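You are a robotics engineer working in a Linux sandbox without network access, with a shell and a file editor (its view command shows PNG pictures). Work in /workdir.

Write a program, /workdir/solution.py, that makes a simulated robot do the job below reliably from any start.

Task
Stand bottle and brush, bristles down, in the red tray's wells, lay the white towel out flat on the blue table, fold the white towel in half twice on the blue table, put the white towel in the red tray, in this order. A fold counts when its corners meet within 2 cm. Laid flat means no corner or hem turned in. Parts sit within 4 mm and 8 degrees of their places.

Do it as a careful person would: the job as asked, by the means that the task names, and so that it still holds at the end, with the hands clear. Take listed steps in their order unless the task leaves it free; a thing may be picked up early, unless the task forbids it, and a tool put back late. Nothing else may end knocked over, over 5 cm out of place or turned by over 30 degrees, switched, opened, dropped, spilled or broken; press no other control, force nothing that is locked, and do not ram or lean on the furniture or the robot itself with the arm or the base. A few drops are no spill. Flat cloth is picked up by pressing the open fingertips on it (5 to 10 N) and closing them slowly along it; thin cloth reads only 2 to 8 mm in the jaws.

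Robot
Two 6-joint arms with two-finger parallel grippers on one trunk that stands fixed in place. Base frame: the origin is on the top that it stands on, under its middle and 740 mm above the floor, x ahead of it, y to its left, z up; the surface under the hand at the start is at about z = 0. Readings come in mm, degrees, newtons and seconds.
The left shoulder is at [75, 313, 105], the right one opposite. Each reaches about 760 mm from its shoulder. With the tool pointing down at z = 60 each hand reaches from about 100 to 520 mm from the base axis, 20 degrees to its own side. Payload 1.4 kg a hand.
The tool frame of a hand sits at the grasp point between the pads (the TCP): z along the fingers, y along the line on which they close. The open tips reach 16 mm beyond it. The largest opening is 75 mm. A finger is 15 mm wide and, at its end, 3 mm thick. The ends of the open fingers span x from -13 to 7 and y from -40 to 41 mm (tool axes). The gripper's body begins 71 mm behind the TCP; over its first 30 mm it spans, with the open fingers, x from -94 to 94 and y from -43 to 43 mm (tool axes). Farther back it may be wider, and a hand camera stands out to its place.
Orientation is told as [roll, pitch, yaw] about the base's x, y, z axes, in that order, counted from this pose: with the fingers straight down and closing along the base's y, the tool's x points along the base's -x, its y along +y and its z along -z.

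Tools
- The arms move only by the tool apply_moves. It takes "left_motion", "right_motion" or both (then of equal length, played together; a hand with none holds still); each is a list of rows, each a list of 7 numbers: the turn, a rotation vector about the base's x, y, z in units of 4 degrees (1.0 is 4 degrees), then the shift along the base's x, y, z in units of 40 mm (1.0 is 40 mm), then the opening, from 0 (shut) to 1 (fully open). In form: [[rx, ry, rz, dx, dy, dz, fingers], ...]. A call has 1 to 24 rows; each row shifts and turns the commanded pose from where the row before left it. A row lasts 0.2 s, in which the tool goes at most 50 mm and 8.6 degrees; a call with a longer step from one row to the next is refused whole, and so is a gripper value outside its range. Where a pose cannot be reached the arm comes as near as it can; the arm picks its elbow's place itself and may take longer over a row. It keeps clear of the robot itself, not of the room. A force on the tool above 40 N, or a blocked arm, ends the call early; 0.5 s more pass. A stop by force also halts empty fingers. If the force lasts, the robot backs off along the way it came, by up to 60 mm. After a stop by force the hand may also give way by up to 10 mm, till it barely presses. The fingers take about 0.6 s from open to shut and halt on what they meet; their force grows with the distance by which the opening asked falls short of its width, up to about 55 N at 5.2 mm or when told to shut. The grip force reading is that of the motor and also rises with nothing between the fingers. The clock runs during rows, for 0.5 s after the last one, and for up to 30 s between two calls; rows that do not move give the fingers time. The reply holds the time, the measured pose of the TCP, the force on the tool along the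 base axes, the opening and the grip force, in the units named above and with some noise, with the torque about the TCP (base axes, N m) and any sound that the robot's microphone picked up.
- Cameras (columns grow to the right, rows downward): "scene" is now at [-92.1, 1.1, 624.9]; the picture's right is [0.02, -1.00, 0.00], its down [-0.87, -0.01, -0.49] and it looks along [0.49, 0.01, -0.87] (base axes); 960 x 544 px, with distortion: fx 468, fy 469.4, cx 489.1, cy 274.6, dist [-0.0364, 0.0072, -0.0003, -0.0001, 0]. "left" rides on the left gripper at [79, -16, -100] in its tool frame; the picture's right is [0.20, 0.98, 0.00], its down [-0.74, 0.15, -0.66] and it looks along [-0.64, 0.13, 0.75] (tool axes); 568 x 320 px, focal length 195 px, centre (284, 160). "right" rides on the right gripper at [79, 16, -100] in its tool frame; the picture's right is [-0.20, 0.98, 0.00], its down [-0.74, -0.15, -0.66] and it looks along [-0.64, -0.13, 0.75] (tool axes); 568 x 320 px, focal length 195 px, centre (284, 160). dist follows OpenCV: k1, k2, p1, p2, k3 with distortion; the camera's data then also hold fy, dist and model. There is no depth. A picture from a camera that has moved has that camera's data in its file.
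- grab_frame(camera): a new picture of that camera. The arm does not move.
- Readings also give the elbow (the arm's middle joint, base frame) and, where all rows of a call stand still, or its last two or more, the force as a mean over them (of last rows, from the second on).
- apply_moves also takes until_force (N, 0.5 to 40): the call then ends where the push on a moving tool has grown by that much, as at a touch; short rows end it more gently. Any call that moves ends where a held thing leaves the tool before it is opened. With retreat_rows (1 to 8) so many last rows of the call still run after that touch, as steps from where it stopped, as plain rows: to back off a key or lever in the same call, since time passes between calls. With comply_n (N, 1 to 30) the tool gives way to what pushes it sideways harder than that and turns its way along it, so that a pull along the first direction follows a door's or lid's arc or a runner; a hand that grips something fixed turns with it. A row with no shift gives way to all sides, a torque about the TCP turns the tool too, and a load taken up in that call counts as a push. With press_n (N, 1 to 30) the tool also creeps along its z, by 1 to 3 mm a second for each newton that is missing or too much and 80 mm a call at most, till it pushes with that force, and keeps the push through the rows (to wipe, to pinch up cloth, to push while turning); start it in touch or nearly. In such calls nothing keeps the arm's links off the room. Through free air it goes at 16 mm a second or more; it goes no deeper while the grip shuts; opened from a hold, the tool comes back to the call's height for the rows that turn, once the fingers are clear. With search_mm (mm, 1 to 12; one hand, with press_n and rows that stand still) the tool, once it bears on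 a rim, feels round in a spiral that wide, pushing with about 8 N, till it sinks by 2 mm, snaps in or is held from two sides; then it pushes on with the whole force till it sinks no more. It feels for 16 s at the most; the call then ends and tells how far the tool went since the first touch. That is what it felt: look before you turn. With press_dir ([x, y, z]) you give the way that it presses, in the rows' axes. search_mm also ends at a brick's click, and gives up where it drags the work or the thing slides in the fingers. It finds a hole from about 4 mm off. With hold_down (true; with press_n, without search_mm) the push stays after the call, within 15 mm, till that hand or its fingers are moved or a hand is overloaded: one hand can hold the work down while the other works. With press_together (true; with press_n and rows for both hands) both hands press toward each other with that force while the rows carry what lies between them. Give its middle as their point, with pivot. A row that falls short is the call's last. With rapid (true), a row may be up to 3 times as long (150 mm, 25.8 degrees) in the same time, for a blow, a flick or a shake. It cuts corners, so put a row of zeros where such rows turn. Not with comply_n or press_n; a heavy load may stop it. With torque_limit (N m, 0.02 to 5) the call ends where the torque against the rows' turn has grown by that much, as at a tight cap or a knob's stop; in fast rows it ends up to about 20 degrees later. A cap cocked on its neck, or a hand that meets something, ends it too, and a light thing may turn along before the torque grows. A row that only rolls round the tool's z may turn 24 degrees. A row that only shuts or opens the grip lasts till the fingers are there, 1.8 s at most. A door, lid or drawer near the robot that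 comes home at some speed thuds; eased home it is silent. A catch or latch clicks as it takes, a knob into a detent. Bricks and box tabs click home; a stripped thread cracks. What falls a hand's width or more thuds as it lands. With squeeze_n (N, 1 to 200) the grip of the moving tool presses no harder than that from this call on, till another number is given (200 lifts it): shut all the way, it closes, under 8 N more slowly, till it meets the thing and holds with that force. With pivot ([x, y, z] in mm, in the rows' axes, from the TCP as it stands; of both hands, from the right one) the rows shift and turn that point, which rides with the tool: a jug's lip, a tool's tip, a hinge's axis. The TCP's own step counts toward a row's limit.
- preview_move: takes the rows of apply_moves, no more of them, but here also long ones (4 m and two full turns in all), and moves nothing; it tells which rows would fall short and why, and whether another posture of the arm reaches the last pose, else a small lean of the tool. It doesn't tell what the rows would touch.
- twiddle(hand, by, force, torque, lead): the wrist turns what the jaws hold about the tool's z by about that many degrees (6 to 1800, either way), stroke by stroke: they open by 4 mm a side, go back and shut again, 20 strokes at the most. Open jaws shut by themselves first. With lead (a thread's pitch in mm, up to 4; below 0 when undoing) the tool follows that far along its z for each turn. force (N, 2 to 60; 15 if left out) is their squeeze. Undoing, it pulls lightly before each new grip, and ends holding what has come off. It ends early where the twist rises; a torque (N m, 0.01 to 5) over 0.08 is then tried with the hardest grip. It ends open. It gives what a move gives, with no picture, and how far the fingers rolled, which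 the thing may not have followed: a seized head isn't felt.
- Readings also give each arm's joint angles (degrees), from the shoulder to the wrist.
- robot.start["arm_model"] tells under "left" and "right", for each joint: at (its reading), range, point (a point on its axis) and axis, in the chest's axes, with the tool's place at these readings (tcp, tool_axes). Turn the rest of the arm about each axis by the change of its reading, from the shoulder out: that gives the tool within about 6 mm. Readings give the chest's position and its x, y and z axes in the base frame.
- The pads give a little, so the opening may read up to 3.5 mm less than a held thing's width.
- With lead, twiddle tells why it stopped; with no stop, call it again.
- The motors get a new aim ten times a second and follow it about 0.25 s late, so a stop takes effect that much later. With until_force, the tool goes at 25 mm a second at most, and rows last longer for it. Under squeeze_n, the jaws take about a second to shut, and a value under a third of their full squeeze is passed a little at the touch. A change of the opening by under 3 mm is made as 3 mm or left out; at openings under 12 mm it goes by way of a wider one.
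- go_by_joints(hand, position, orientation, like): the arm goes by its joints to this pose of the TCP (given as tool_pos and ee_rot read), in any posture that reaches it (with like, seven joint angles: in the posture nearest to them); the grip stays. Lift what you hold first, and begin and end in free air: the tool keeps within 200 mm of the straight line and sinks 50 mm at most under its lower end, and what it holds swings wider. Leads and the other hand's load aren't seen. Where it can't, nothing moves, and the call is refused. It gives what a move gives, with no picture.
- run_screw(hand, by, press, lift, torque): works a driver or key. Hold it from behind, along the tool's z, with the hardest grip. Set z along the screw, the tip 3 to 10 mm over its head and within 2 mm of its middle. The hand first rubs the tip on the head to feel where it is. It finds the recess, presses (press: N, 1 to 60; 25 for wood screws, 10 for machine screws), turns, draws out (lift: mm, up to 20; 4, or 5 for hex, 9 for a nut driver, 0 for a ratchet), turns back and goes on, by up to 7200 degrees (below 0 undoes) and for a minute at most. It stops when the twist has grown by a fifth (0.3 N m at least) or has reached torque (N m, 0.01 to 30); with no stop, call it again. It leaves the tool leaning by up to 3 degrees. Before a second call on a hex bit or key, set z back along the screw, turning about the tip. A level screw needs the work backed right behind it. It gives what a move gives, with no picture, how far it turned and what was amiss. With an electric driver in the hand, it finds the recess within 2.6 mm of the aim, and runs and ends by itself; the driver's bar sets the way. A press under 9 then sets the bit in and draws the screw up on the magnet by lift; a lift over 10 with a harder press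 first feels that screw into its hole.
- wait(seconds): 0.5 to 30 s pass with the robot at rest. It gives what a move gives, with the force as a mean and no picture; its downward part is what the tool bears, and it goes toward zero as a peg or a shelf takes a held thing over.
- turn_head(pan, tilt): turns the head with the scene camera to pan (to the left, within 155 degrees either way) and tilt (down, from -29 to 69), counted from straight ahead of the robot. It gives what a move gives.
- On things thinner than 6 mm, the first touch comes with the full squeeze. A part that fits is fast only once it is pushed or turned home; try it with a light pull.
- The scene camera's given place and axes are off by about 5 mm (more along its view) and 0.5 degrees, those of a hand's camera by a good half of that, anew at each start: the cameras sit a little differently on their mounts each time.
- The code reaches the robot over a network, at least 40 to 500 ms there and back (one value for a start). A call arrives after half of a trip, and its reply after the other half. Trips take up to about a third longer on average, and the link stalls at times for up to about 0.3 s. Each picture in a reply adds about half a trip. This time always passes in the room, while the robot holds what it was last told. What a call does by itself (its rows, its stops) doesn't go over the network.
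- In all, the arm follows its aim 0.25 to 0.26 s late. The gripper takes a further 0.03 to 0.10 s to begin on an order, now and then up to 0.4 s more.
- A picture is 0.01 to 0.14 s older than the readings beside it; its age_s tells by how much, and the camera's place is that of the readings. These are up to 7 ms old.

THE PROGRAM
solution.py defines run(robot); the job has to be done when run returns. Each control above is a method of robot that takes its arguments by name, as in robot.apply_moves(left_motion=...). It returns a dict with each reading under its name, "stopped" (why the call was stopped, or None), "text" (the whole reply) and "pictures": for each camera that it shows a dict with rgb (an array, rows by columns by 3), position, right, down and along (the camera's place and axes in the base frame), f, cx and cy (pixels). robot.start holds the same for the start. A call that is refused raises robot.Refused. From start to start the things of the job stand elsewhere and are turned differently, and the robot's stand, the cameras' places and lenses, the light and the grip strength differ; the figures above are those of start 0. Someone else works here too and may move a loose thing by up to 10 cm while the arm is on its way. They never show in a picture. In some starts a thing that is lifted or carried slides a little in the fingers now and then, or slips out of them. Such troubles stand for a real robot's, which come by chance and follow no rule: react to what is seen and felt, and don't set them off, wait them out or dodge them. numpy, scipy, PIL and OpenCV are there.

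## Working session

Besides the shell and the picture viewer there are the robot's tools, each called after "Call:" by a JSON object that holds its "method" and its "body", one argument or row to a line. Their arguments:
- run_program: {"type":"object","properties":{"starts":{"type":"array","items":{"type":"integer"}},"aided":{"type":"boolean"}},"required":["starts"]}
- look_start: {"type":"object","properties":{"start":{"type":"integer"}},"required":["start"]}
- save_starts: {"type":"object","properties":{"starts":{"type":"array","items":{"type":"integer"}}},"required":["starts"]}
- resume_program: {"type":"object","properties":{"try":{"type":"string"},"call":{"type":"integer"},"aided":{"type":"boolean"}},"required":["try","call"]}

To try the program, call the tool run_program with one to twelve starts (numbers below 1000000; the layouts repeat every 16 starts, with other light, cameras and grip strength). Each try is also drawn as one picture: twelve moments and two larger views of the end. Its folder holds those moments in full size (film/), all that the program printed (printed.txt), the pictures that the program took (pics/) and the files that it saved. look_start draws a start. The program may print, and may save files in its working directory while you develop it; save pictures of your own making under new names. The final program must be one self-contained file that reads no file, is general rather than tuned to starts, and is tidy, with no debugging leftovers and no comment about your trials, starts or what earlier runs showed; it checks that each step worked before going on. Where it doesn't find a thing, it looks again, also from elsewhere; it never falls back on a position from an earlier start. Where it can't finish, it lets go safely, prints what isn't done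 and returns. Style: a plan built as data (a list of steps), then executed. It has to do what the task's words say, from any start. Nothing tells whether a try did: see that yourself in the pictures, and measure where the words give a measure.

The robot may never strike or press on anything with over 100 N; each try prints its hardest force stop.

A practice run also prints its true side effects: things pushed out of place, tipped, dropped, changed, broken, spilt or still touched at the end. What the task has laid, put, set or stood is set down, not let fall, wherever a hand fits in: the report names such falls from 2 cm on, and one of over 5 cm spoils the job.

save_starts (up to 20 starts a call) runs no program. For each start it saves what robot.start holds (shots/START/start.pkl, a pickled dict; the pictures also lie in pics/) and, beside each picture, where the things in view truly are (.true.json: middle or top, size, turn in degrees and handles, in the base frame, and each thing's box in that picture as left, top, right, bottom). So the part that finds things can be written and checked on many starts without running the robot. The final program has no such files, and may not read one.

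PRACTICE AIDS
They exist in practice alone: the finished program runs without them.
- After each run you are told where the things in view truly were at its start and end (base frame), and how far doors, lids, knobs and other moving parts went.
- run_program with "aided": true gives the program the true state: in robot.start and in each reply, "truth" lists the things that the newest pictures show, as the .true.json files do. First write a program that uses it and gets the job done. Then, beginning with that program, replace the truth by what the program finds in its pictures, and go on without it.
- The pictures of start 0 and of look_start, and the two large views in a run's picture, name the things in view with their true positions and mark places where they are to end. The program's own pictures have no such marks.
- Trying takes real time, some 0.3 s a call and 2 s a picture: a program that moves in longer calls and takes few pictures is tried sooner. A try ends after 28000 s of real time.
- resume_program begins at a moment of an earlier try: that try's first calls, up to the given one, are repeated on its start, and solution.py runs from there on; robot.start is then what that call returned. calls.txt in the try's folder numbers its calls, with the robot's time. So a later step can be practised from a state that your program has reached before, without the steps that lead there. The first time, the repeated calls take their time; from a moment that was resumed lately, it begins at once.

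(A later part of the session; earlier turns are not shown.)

```bash
cd /workdir; cat src/c_view.py src/f_cell.py; for s in 260 261 263; do echo == $s; cat runs/089_start$s/printed.txt; ls runs/089_start$s/pics | grep png | tr '\n' ' '; done
```

```text
# ---------------------------------------------------------------- pictures

class View:
    """A picture with its camera's place, its colours taken relative to the blue table's."""

    def __init__(self, picture, shift=0.0):
        self.rgb = cv2.GaussianBlur(np.asarray(picture["rgb"], np.float32), (0, 0), 0.6)
        self.origin = np.array(picture["position"], float) + shift
        self.axes = np.array([picture["right"], picture["down"], picture["along"]], float)
        self.focal = np.array([picture["f"], picture.get("fy", picture["f"])], float)
        self.centre = np.array([picture["cx"], picture["cy"]], float) - 0.5
        self.distortion = np.array(picture.get("dist", np.zeros(5)), float)

        logs = np.log(self.rgb + 4)
        smooth = cv2.blur(logs, (7, 7)).reshape(-1, 3)
        smooth = smooth[(smooth[:, 1] > 3.6) & (smooth[:, 2] - smooth[:, 1] > -0.1)]
        blueness = smooth[:, 2] - smooth[:, 0]
        table = smooth[blueness > max(np.percentile(blueness, 95) - 0.15, 0.1)] if len(smooth) else smooth
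        logs -= np.median(table, 0) if len(table) > 500 else np.float32([4.62, 4.79, 4.92])
        self.red, self.light, self.blue = logs[..., 0] - logs[..., 1], logs[..., 1], logs[..., 2] - logs[..., 1]
        self.colour = np.dstack([self.red, self.blue, 0.4 * self.light])

    def mask(self, kind):
        red, blue, light = self.red, self.blue, self.light
        if kind == "table":
            found = (abs(red - blue) < 0.2) & (abs(red + blue) < 0.25) & (light > -0.9)
        elif kind == "white":
            found = (red - blue > 0.18) & (red - blue < 0.62) & (red > 0) & (red < 0.33) & (light > -0.35)
        elif kind == "red":
            found = (red > 0.6) & (red + blue > 0.25)
        elif kind == "green":
            found = (red < -0.15) & (blue < -0.3)
        else:
            found = (red > 0.25) & (blue < -0.35) & (red + blue < 0.25)
        return found.astype(np.float32)

    def project(self, points):
        local = (np.asarray(points, float) - self.origin) @ self.axes.T
        depth = np.maximum(local[..., 2], 1.0)
        x, y = local[..., 0] / depth, local[..., 1] / depth
        k1, k2, p1, p2, k3 = self.distortion
        r2 = np.minimum(x * x + y * y, 3.0)
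        gain = 1 + r2 * (k1 + r2 * (k2 + r2 * k3))
        bent = [x * gain + 2 * p1 * x * y + p2 * (r2 + 2 * x * x), y * gain + 2 * p2 * x * y + p1 * (r2 + 2 * y * y)]
        return np.stack(bent, -1) * self.focal + self.centre

    def on_plane(self, pixels, z):
        flat = (np.asarray(pixels, float) - self.centre) / self.focal
        straight = cv2.undistortPoints(flat.reshape(-1, 1, 2), np.eye(3), self.distortion).reshape(flat.shape)
        rays = straight @ self.axes[:2] + self.axes[2]
        return self.origin + rays * (z - self.origin[2]) / np.minimum(rays[..., 2:], -1e-3)

    def shows(self, pixels, margin):
        return np.all((pixels > margin) & (pixels < np.array(self.rgb.shape[1::-1]) - margin), -1)


def sample(image, pixels):
    """Interpolated values of an image at a two-dimensional array of pixels; zero outside it."""
    pixels = np.clip(pixels, -1e4, 1e4).astype(np.float32)
    return cv2.remap(image, pixels[..., 0], pixels[..., 1], cv2.INTER_LINEAR)


def grid(low, high, step, z):
    """Points of a level grid, x along the rows and y along the columns."""
    x, y = np.meshgrid(np.arange(low[0], high[0], step), np.arange(low[1], high[1], step))
    return np.dstack([x, y, np.full(x.shape, float(z))])


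# ---------------------------------------------------------------- the workplace

class Cell:
    """The robot with its cameras, and what it has last seen of the table and the tray."""

    def __init__(self, robot):
        self.robot, self.rig = robot, Rig(robot)
        self.camera_offsets = {hand: camera_offset(View(robot.start["pictures"][hand]), self.rig.position(hand),
                                                   self.rig.rotation(hand), self.rig.opening(hand)) for hand in HANDS}
        self.table = self.tray = None
        self.head = None
        self.towel_was = None
        self.tray_shift = np.zeros(3)

    def look(self, camera):
        picture = self.robot.grab_frame(camera=camera)["pictures"][camera]
        return View(picture, self.rig.rotation(camera) @ self.camera_offsets[camera] if camera in HANDS else 0.0)

    def park(self, hands=HANDS):
        """Swing the arms out to the sides, where they hide nothing."""
        goals = {hand: (ARM_FOOT[hand] + radius * heading(angle) + 190 * UP, facing(angle))
                 for hand, radius, angle in (("left", 350, 92), ("right", 460, -94)) if hand in hands}
        goals = {hand: goal for hand, goal in goals.items() if span(goal[0] - self.rig.position(hand)) > 30}
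        if goals:
            self.rig.travel(goals)

    def survey(self, finder, name, park=True):
        """What finder makes of the scene camera's picture; the head turns elsewhere while it finds nothing."""
        if park:
            self.park()
        for head in ((0, 55), (25, 45), (-25, 45), (0, 66)):
            if head != self.head:
                self.robot.turn_head(pan=head[0], tilt=head[1])
                self.head = head
            view = self.look("scene")
            if self.table is None:
                self.table = find_table(view)
            self.tray = find_tray(view) or self.tray
            found = finder(view) if self.table is not None and self.tray else None
            if found is not None:
                return found
        raise Trouble(f"the {name} is not to be seen")

    def in_tray(self, point):
        return self.tray[0] + self.tray[1] @ point

    def from_tray(self, points):
        return (points - self.tray[0]) @ self.tray[1]


== 260
stand the bottle in its well: the bottle is not in the fingers
stand the bottle in its well: the left hand cannot reach [133. 312. 185.]
stand the bottle in its well: the left hand cannot reach [133. 312. 185.]
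stand the bottle in its well: the bottle is not in the fingers
stand the bottle in its well: the bottle is not in the fingers
stand the bottle in its well: the left hand cannot reach [133. 312. 185.]
stand the bottle in its well: the left hand cannot reach [133. 312. 185.]
stand the bottle in its well: the left hand cannot reach [133. 312. 185.]
Not done: stand the bottle in its well; stand the brush in its well; lay the towel out flat; fold the towel in half; draw the folded towel in line with the tray; fold the towel in half again; put the towel in the tray
000_left.png 000_right.png 000_scene.png 004_scene.png 007_left.png 010_left.png 017_left.png 022_left.png 033_scene.png 034_scene.png 035_scene.png 036_scene.png 037_scene.png 038_scene.png 041_left.png 043_left.png 046_left.png 053_left.png 060_left.png 067_left.png 073_left.png 080_left.png 087_left.png 094_left.png 101_left.png 108_left.png 115_left.png 124_scene.png 125_scene.png 128_left.png 130_left.png 133_left.png 139_left.png 146_left.png 153_left.png 159_left.png 166_left.png 172_left.png 179_left.png 185_left.png 192_left.png 198_left.png 207_scene.png 208_scene.png 209_scene.png 210_scene.png 211_scene.png 212_scene.png 213_scene.png == 261
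stand the bottle in its well: the bottle is not in the fingers
stand the bottle in its well: the bottle is not to be seen
stand the bottle in its well: the bottle is not to be seen
stand the bottle in its well: the bottle is not to be seen
stand the bottle in its well: the bottle is not to be seen
stand the bottle in its well: the bottle is not to be seen
stand the bottle in its well: the bottle is not to be seen
stand the bottle in its well: the bottle is not to be seen
Not done: stand the bottle in its well; stand the brush in its well; lay the towel out flat; fold the towel in half; draw the folded towel in line with the tray; fold the towel in half again; put the towel in the tray
000_left.png 000_right.png 000_scene.png 004_scene.png 008_left.png 015_left.png 022_left.png 027_left.png 039_scene.png 040_scene.png 042_scene.png 044_scene.png 046_scene.png 050_scene.png 052_scene.png 054_scene.png 056_scene.png 060_scene.png 061_scene.png 063_scene.png 065_scene.png 067_scene.png 071_scene.png 073_scene.png 075_scene.png 077_scene.png 081_scene.png 082_scene.png 084_scene.png 086_scene.png 088_scene.png 092_scene.png 094_scene.png 096_scene.png 098_scene.png 101_scene.png 102_scene.png 104_scene.png 106_scene.png 108_scene.png 111_scene.png 113_scene.png 115_scene.png 117_scene.png 120_scene.png 121_scene.png 123_scene.png 125_scene.png 127_scene.png 130_scene.png 132_scene.png 134_scene.png 136_scene.png 139_scene.png 140_scene.png 142_scene.png 144_scene.png 146_scene.png 149_scene.png 151_scene.png 153_scene.png 155_scene.png 158_scene.png 159_scene.png 161_scene.png 163_scene.png 165_scene.png 168_scene.png 170_scene.png 172_scene.png 174_scene.png 177_scene.png == 263
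stand the bottle in its well: the bottle is not in the fingers
stand the bottle in its well: an arm was stopped on its way
stand the bottle in its well: the bottle is no longer there
stand the bottle in its well: the bottle is no longer there
stand the bottle in its well: the bottle is no longer there
stand the bottle in its well: the bottle is no longer there
stand the bottle in its well: the bottle is no longer there
stand the bottle in its well: the bottle is no longer there
Not done: stand the bottle in its well; stand the brush in its well; lay the towel out flat; fold the towel in half; draw the folded towel in line with the tray; fold the towel in half again; put the towel in the tray
000_left.png 000_right.png 000_scene.png 004_scene.png 008_left.png 015_left.png 022_left.png 027_left.png 036_scene.png 037_scene.png 041_left.png 048_left.png 055_left.png 061_left.png 074_scene.png 075_scene.png 079_left.png 081_left.png 084_left.png 091_scene.png 092_scene.png 096_left.png 102_scene.png 103_scene.png 107_left.png 113_scene.png 114_scene.png 117_left.png 124_scene.png 125_scene.png 128_left.png 134_scene.png 135_scene.png 138_left.png 141_left.png 143_left.png 149_scene.png 
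```

View /workdir/runs/089_start260/film.png

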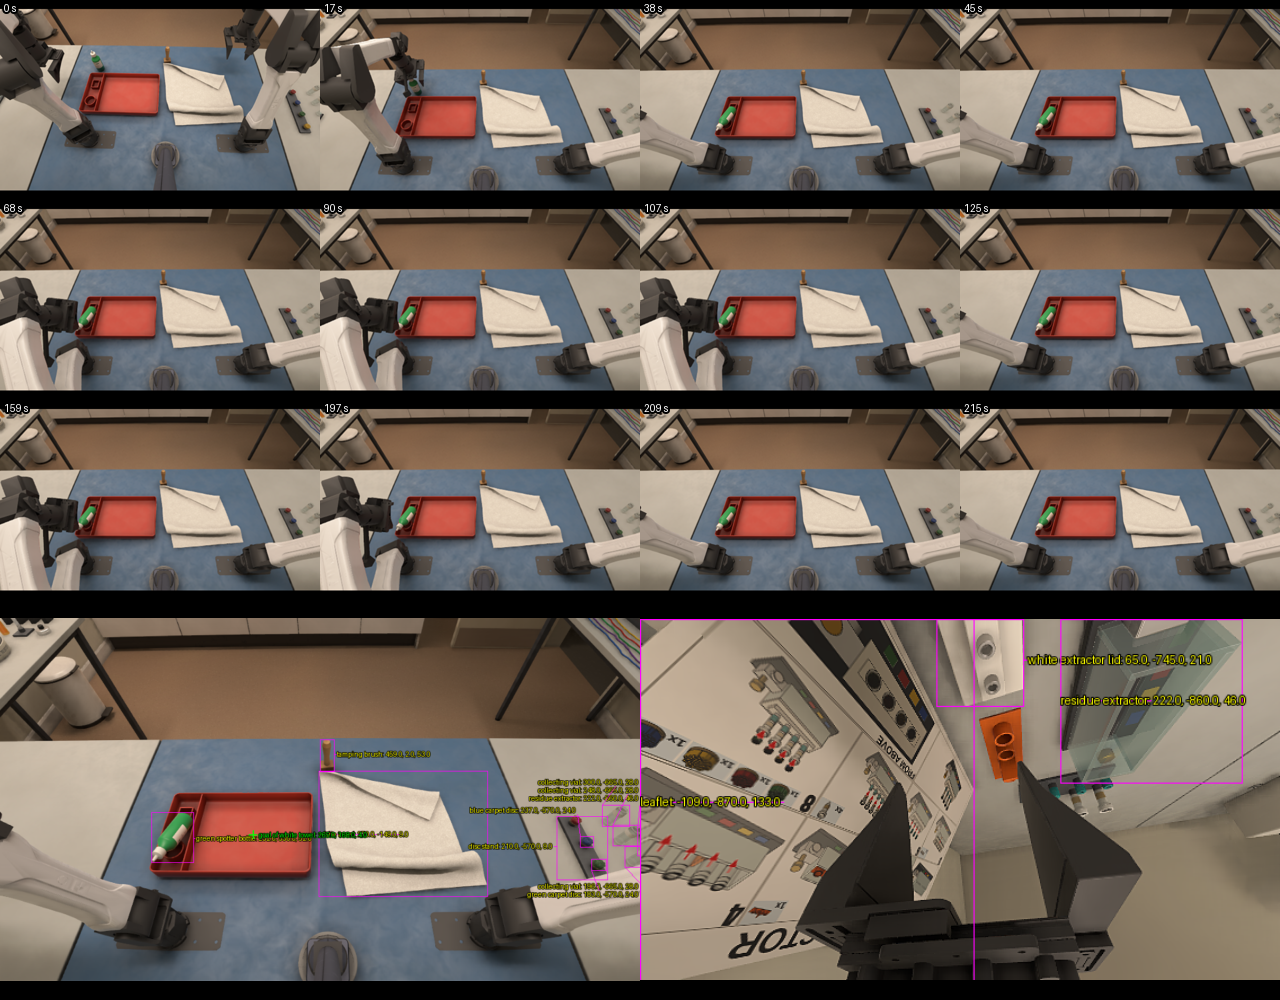

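View /workdir/runs/089_start261/film.png

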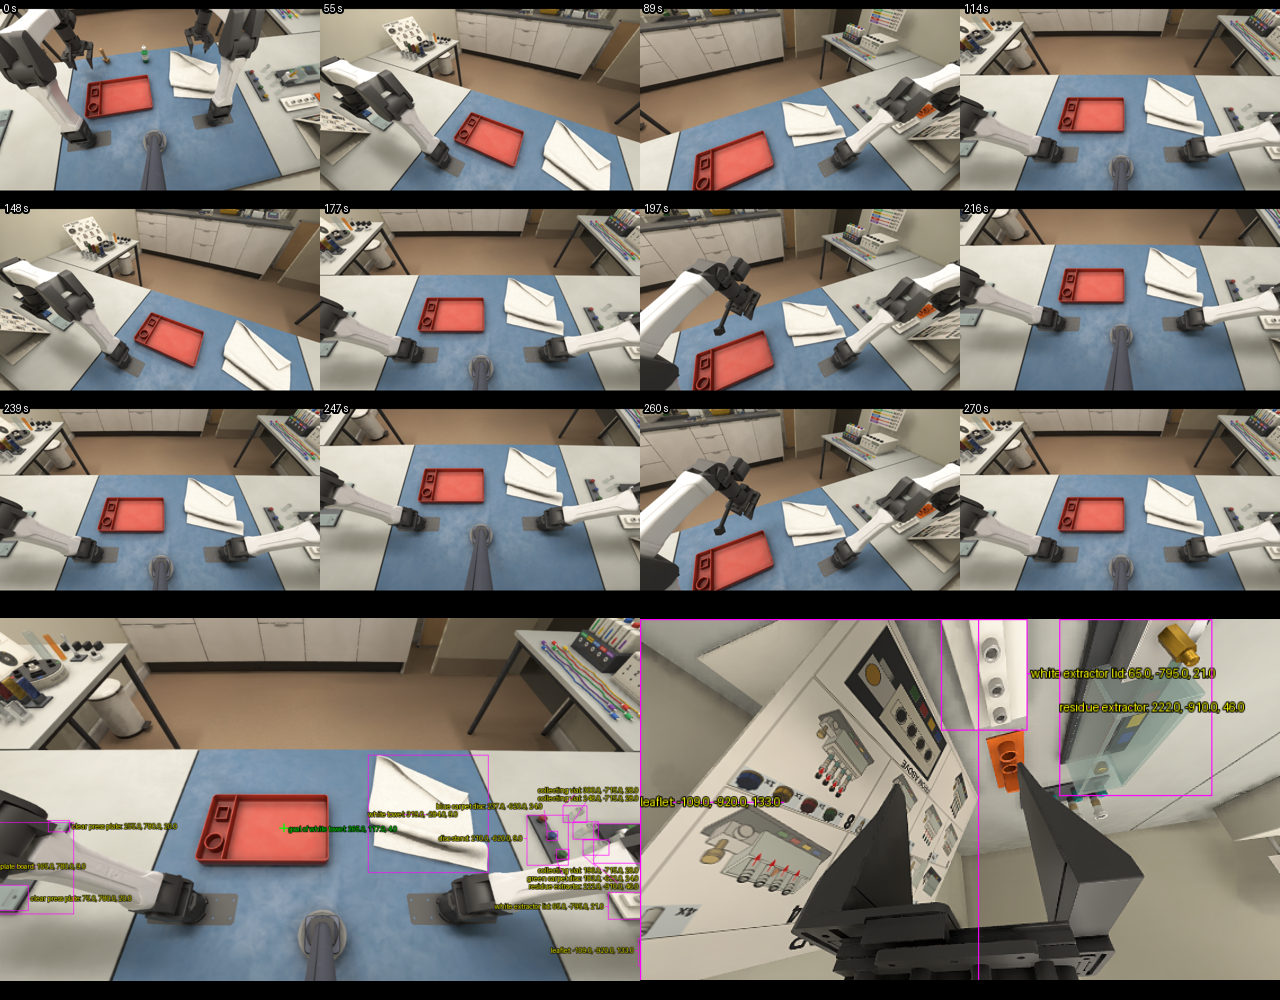

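View /workdir/runs/089_start263/film.png

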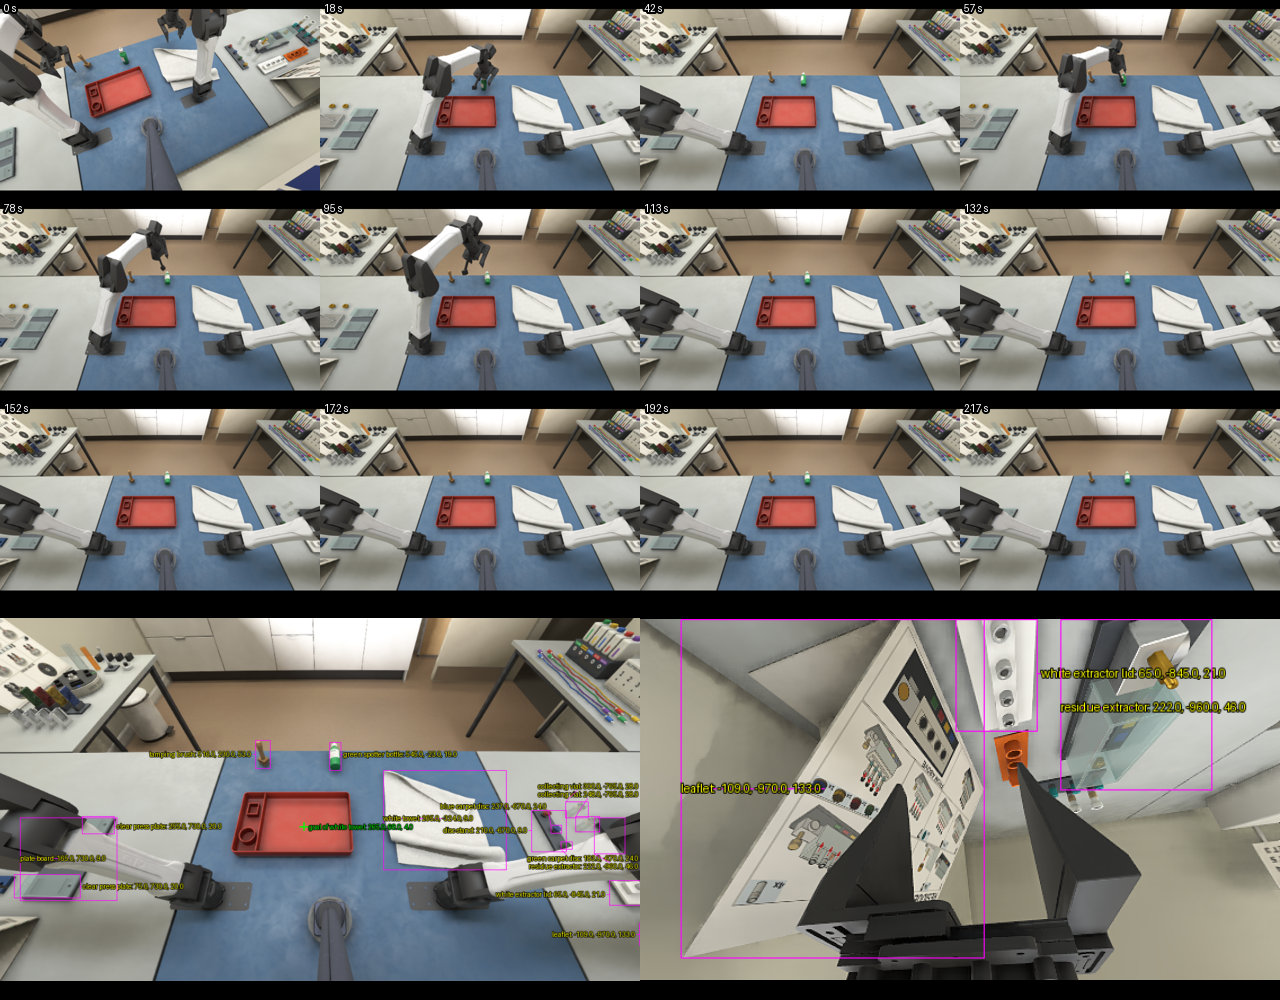

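```bash
cd /workdir; for s in 260 261 263; do echo == $s; sed -n 20,42p runs/089_start$s/calls.txt | cut -c1-260; done; ls runs/089_start261 runs/089_start261/film
```

```text
== 260
20 27.1 s apply_moves
21 28.6 s apply_moves
22 30.5 s apply_moves
23 31.6 s apply_moves
24 33.1 s apply_moves
25 34.5 s apply_moves
26 38.0 s apply_moves
27 38.2 s grab_frame
28 38.6 s grab_frame
29 41.6 s grab_frame
30 42.0 s grab_frame
31 45.0 s grab_frame
32 45.3 s grab_frame
33 52.2 s apply_moves
34 52.4 s grab_frame
35 56.9 s apply_moves
36 57.0 s grab_frame
37 62.0 s apply_moves
38 62.2 s grab_frame
39 65.9 s apply_moves
40 66.8 s apply_moves
41 67.7 s apply_moves
42 68.5 s apply_moves
== 261
20 31.9 s apply_moves
21 33.4 s apply_moves
22 33.8 s grab_frame
23 35.9 s apply_moves
24 37.2 s apply_moves
25 38.5 s apply_moves
26 41.4 s apply_moves
27 42.7 s apply_moves
28 44.4 s apply_moves
29 46.0 s apply_moves
30 51.3 s apply_moves
31 51.6 s grab_frame
32 52.2 s grab_frame
33 54.3 s turn_head
34 54.6 s grab_frame
35 57.1 s turn_head
36 57.4 s grab_frame
37 59.6 s turn_head
38 60.0 s grab_frame
39 65.7 s apply_moves
40 67.2 s turn_head
41 67.6 s grab_frame
42 69.7 s turn_head
== 263
20 28.4 s apply_moves
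21 29.8 s apply_moves
22 30.0 s grab_frame
23 32.8 s apply_moves
24 33.9 s apply_moves
25 35.2 s apply_moves
26 36.8 s apply_moves
27 42.3 s apply_moves
28 43.2 s apply_moves
29 43.5 s grab_frame
30 43.9 s grab_frame
31 50.8 s apply_moves
32 52.0 s apply_moves
33 52.2 s grab_frame
34 54.9 s apply_moves
35 55.8 s apply_moves
36 56.7 s apply_moves
37 57.7 s apply_moves
38 58.6 s apply_moves
39 58.8 s grab_frame
40 60.2 s apply_moves
41 61.1 s apply_moves
42 62.0 s apply_moves
runs/089_start261:
calls.txt
film
film.png
pics
printed.txt
solution.py

runs/089_start261/film:
00_0s.png
01_55s.png
02_89s.png
03_114s.png
04_148s.png
05_177s.png
06_197s.png
07_216s.png
08_239s.png
09_247s.png
10_260s.png
11_270s.png
```

```bash
cd /workdir; cat /tmp/m.py; cat dev/off.py; cat dev/dbg2.py; cat dev/mk2.sh; ls dev
```

```text
import cv2,sys,numpy as np
import os; X0=int(os.environ.get('X0',440)); d=sys.argv[1]; ims=[]
for n in sys.argv[2:]:
    i=cv2.imread(f'{d}/pics/{n}.png')
    if 'scene' in n: i=i[170:400,X0:X0+340]
    i=cv2.resize(i,(533,360)); cv2.putText(i,n,(5,20),0,.7,(0,255,255),2); ims.append(i)
while len(ims)%3: ims.append(ims[0]*0)
cv2.imwrite('/tmp/a.png',np.vstack([np.hstack(ims[k:k+3]) for k in range(0,len(ims),3)]))
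import sys,pickle,json,glob,os
NOTE=print
for f in sorted(os.path.basename(x)[:-3] for x in glob.glob('/workdir/src/[a-y]_*.py')):
    if os.path.exists(f'/workdir/src/{f}.py'): exec(open(f'/workdir/src/{f}.py').read())
np.set_printoptions(suppress=True, precision=1, linewidth=200)
def logged(run):
    d=glob.glob(f'/workdir/runs/{run:03d}_*')[0] if isinstance(run,int) else run
    out={}
    for tag,c,p,n,t in pickle.load(open(d+'/log.pkl','rb')):
        p=dict(p); p['rgb']=cv2.imread(f'{d}/{tag}_{c}.png')[:,:,::-1].copy(); out[f'{tag}_{c}']=(p,n,t)
    return out
def shot(s):
    d=pickle.load(open(f'/workdir/shots/{s}/start.pkl','rb'))
    return d,json.load(open(f'/workdir/shots/{s}/pics/000_scene.true.json'))['things']
def save(ims,cols,path='/tmp/a.png'):
    ims=[np.clip(i if i.ndim==3 else np.dstack([i]*3),0,255).astype(np.uint8) for i in ims]
    H=max(i.shape[0] for i in ims); W=max(i.shape[1] for i in ims)
    S=np.zeros((H*((len(ims)+cols-1)//cols),W*cols,3),np.uint8)
    for k,i in enumerate(ims): S[k//cols*H:k//cols*H+i.shape[0],k%cols*W:k%cols*W+i.shape[1]]=i
    cv2.imwrite(path,S[:,:,::-1])
def overlay(view,items,box=None,k=2):
    im=cv2.resize(view.rgb,None,fx=k,fy=k,interpolation=cv2.INTER_CUBIC).copy()
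    for shape,p,R in items:
        for q in (view.project(shape.edges(view,p,R)[0])+.5)*k-.5:
            if abs(q).max()<1e4: im[int(np.clip(round(q[1]),0,im.shape[0]-1)),int(np.clip(round(q[0]),0,im.shape[1]-1))]=(255,255,0)
    return im if box is None else im[box[1]*k:box[3]*k,box[0]*k:box[2]*k]
def tru(t,n):
    x=[q for q in t if n in q['name']]
    return x[-1] if x else None
def hand(n,h='left'):
    return np.array(n[h+'_tool_pos'],float),Rotation.from_euler('xyz',n[h+'_ee_rot'],degrees=True).as_matrix()@FINGERS_DOWN

# ---- development hooks
import pickle as _pk, builtins as _bi
np.set_printoptions(suppress=True, precision=1, linewidth=200)
_LOG=[]; _F=[None]; _RIG=[None]
def NOTE(*a):
    if _F[0] is None: _F[0]=open('notes.txt','w')
    _bi.print(f"{_RIG[0].now['clock']:6.1f}",*a,file=_F[0],flush=True)
def SHOW(tag,hs=HANDS):
    n=_RIG[0].now
    NOTE(tag,*[f"{h[0].upper()} {n[h+'_tool_pos']} {n[h+'_ee_rot']} F{n[h+'_contact_force']} o{n[h+'_opening']} g{n[h+'_finger_force']}" for h in hs],(n['stopped'] or '')[:60],*[v for k,v in n.items() if 'reach' in k])
def _look(self,camera):
    r=self.robot.grab_frame(camera=camera); p=r['pictures'][camera]
    t=r.get('truth'); t=t if isinstance(t,list) or t is None else t['things']
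    tag=f'{len(_LOG):03d}'
    cv2.imwrite(f'{tag}_{camera}.png',p['rgb'][:,:,::-1])
    q={k:v for k,v in p.items() if k!='rgb'}
    if camera in HANDS: q['position']=np.array(q['position'])+self.rig.rotation(camera) @ self.camera_offsets[camera]
    _LOG.append((tag,camera,q,{k:v for k,v in self.rig.now.items() if k not in('pictures','text')},t))
    _pk.dump(_LOG,open('log.pkl','wb'))
    self.truth=t; o=''
    for x in t or []:
        if 'towel' in x['name'] and _WATCH[0]=='towel': o+=f" {np.array(x['own_corners']).astype(int).tolist()} top {x['top_z']} open {x['lies_open']}"
        elif _WATCH[0] in x['name']: o+=f" {x['centre']} yaw {x.get('yaw')} tilt {x.get('tilt')}"
    NOTE('look',tag,camera,o)
    return View(dict(q,rgb=p['rgb']))
_WATCH=['bottle']
Cell.look=_look
_init=Rig.__init__
VAR=[0]
def _init2(self,robot): _init(self,robot); _RIG[0]=self; VAR[0]=int(np.asarray(robot.start['pictures']['scene']['rgb'],np.int64).sum()%997 if 'scene' in robot.start.get('pictures',{}) else 0)
Rig.__init__=_init2
_play=Rig.play
def _play2(self,steps,**k):
    ok=_play(self,steps,**k)
    if not ok: SHOW('CUT',list(steps))
    return ok
Rig.play=_play2
def _truth_line(r):
    t=r.get('truth'); t=t if isinstance(t,list) or t is None else t['things']; o=''
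    for x in t or []:
        if 'towel' in x['name'] and _WATCH[0]=='towel': o+=f" {np.array(x['own_corners']).astype(int).tolist()} top {x['top_z']}"
        elif _WATCH[0] in x['name']: o+=f" {x['centre']} yaw {x.get('yaw')} tilt {x.get('tilt')}"
        if x['name']=='red tray' and 'centre' in x: o+=f" tray {x['centre'][:2]}"
    return o
_T=[None]
def _play3(self,steps,**k):
    ok=_play2(self,steps,**k); n=self.now
    if _T[0] is None: _T[0]=open('trace.txt','w')
    _bi.print(f"{n['clock']:6.1f}",*[f"{h[0].upper()} {n[h+'_tool_pos']} {n[h+'_ee_rot']} o{n[h+'_opening']}" for h in steps],'rows',len(next(iter(steps.values()))),k or '',_truth_line(n),file=_T[0],flush=True)
    return ok
Rig.play=_play3
#!/bin/bash
# debug build without extra pictures
cd /workdir; cat src/[a-z]_*.py | sed -E "/#D\$/{s/; cell\.look\('[a-z]+'\)//g; /^ *cell\.look\('[a-z]+'\)  #D/d; /with suppress\(Trouble\): NOTE/d}" > solution.py; cat dev/dbg2.py dev/$1.py >> solution.py; python3 -c "import ast;ast.parse(open('solution.py').read())"; grep -n "look('" solution.py; date
callat.py
chk.py
dbg.py
dbg2.py
e1.py
e10.py
e11.py
e12.py
e13.py
e14.py
e15.py
e2.py
e3.py
e4.py
e5.py
e6.py
e7.py
e8.py
e9.py
f1.py
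f1hand.py
f1hem.py
f1hem2.py
f1lp.py
f1push.py
f1reg.py
f1reg2.py
f1slip.py
f1slip2.py
f1tr.py
f2.py
f2data.py
f2hand.py
f2mid.py
f2opt.py
f2pic.py
f2r.sh
f2r2.py
f2reg.py
fallen.py
fallen2.py
fallen3.py
final.sh
flatev.py
fv.py
fvpic.py
grips.py
heldpic.py
kin.py
lastscenes.py
lay.py
laypic.py
lib0.py
low.py
low2.py
low3.py
lying.py
mc.py
mc2.py
mk.sh
mk2.sh
mkv.sh
off.py
ov1.py
ov2.py
ovhand.py
ovpic.py
ovreg.py
ovreg2.py
ovtip.py
p1.py
p10.py
p11.py
p12.py
p13.py
p14.py
p15.py
p16.py
p2.py
p3.py
p4.py
p5.py
p6.py
p7.py
p8.py
p9.py
pfetch.py
pose6.py
pose6r.py
pr.py
pr2.py
pr3.py
pr4.py
pres.py
pturn.py
pv.py
pv2.py
rep.sh
s2.py
s3.py
s4.py
sag.py
scoop.py
seq.py
sheet.py
st.py
stow.py
stowseq.py
sttrace.py
sum.py
tray.py
trayfit.py
trayfit2.py
traymv.py
x.py
zcor.py
zcor2.py
zoom.py
```

```bash
cd /workdir; X0=250 python3 /tmp/m.py runs/089_start261 004_scene 008_left 015_left 022_left 027_left 039_scene; cp /tmp/a.png /tmp/a261.png; X0=250 python3 /tmp/m.py runs/089_start263 004_scene 027_left 036_scene 041_left 048_left 055_left 061_left 074_scene 079_left 081_left 084_left 096_left; cp /tmp/a.png /tmp/a263.png;  X0=180 python3 /tmp/m.py runs/089_start260 004_scene 022_left 033_scene 041_left 043_left 046_left 053_left 067_left 087_left 108_left 115_left 124_scene; cp /tmp/a.png /tmp/a260.png; sed -n 1,32p runs/089_start261/calls.txt; ls runs/089_start261/pics | head -40
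```

```text
1 4.8 s apply_moves
2 6.3 s turn_head
3 6.6 s grab_frame
4 13.2 s apply_moves
5 14.4 s apply_moves
6 14.8 s grab_frame
7 17.3 s apply_moves
8 18.4 s apply_moves
9 19.4 s apply_moves
10 20.5 s apply_moves
11 21.6 s apply_moves
12 22.0 s grab_frame
13 23.4 s apply_moves
14 24.6 s apply_moves
15 25.7 s apply_moves
16 26.7 s apply_moves
17 27.8 s apply_moves
18 28.2 s grab_frame
19 29.8 s apply_moves
20 31.9 s apply_moves
21 33.4 s apply_moves
22 33.8 s grab_frame
23 35.9 s apply_moves
24 37.2 s apply_moves
25 38.5 s apply_moves
26 41.4 s apply_moves
27 42.7 s apply_moves
28 44.4 s apply_moves
29 46.0 s apply_moves
30 51.3 s apply_moves
31 51.6 s grab_frame
32 52.2 s grab_frame
000_left.json
000_left.png
000_right.json
000_right.png
000_scene.json
000_scene.png
004_scene.json
004_scene.png
008_left.json
008_left.png
015_left.json
015_left.png
022_left.json
022_left.png
027_left.json
027_left.png
039_scene.json
039_scene.png
040_scene.json
040_scene.png
042_scene.json
042_scene.png
044_scene.json
044_scene.png
046_scene.json
046_scene.png
050_scene.json
050_scene.png
052_scene.json
052_scene.png
054_scene.json
054_scene.png
056_scene.json
056_scene.png
060_scene.json
060_scene.png
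061_scene.json
061_scene.png
063_scene.json
063_scene.png
```

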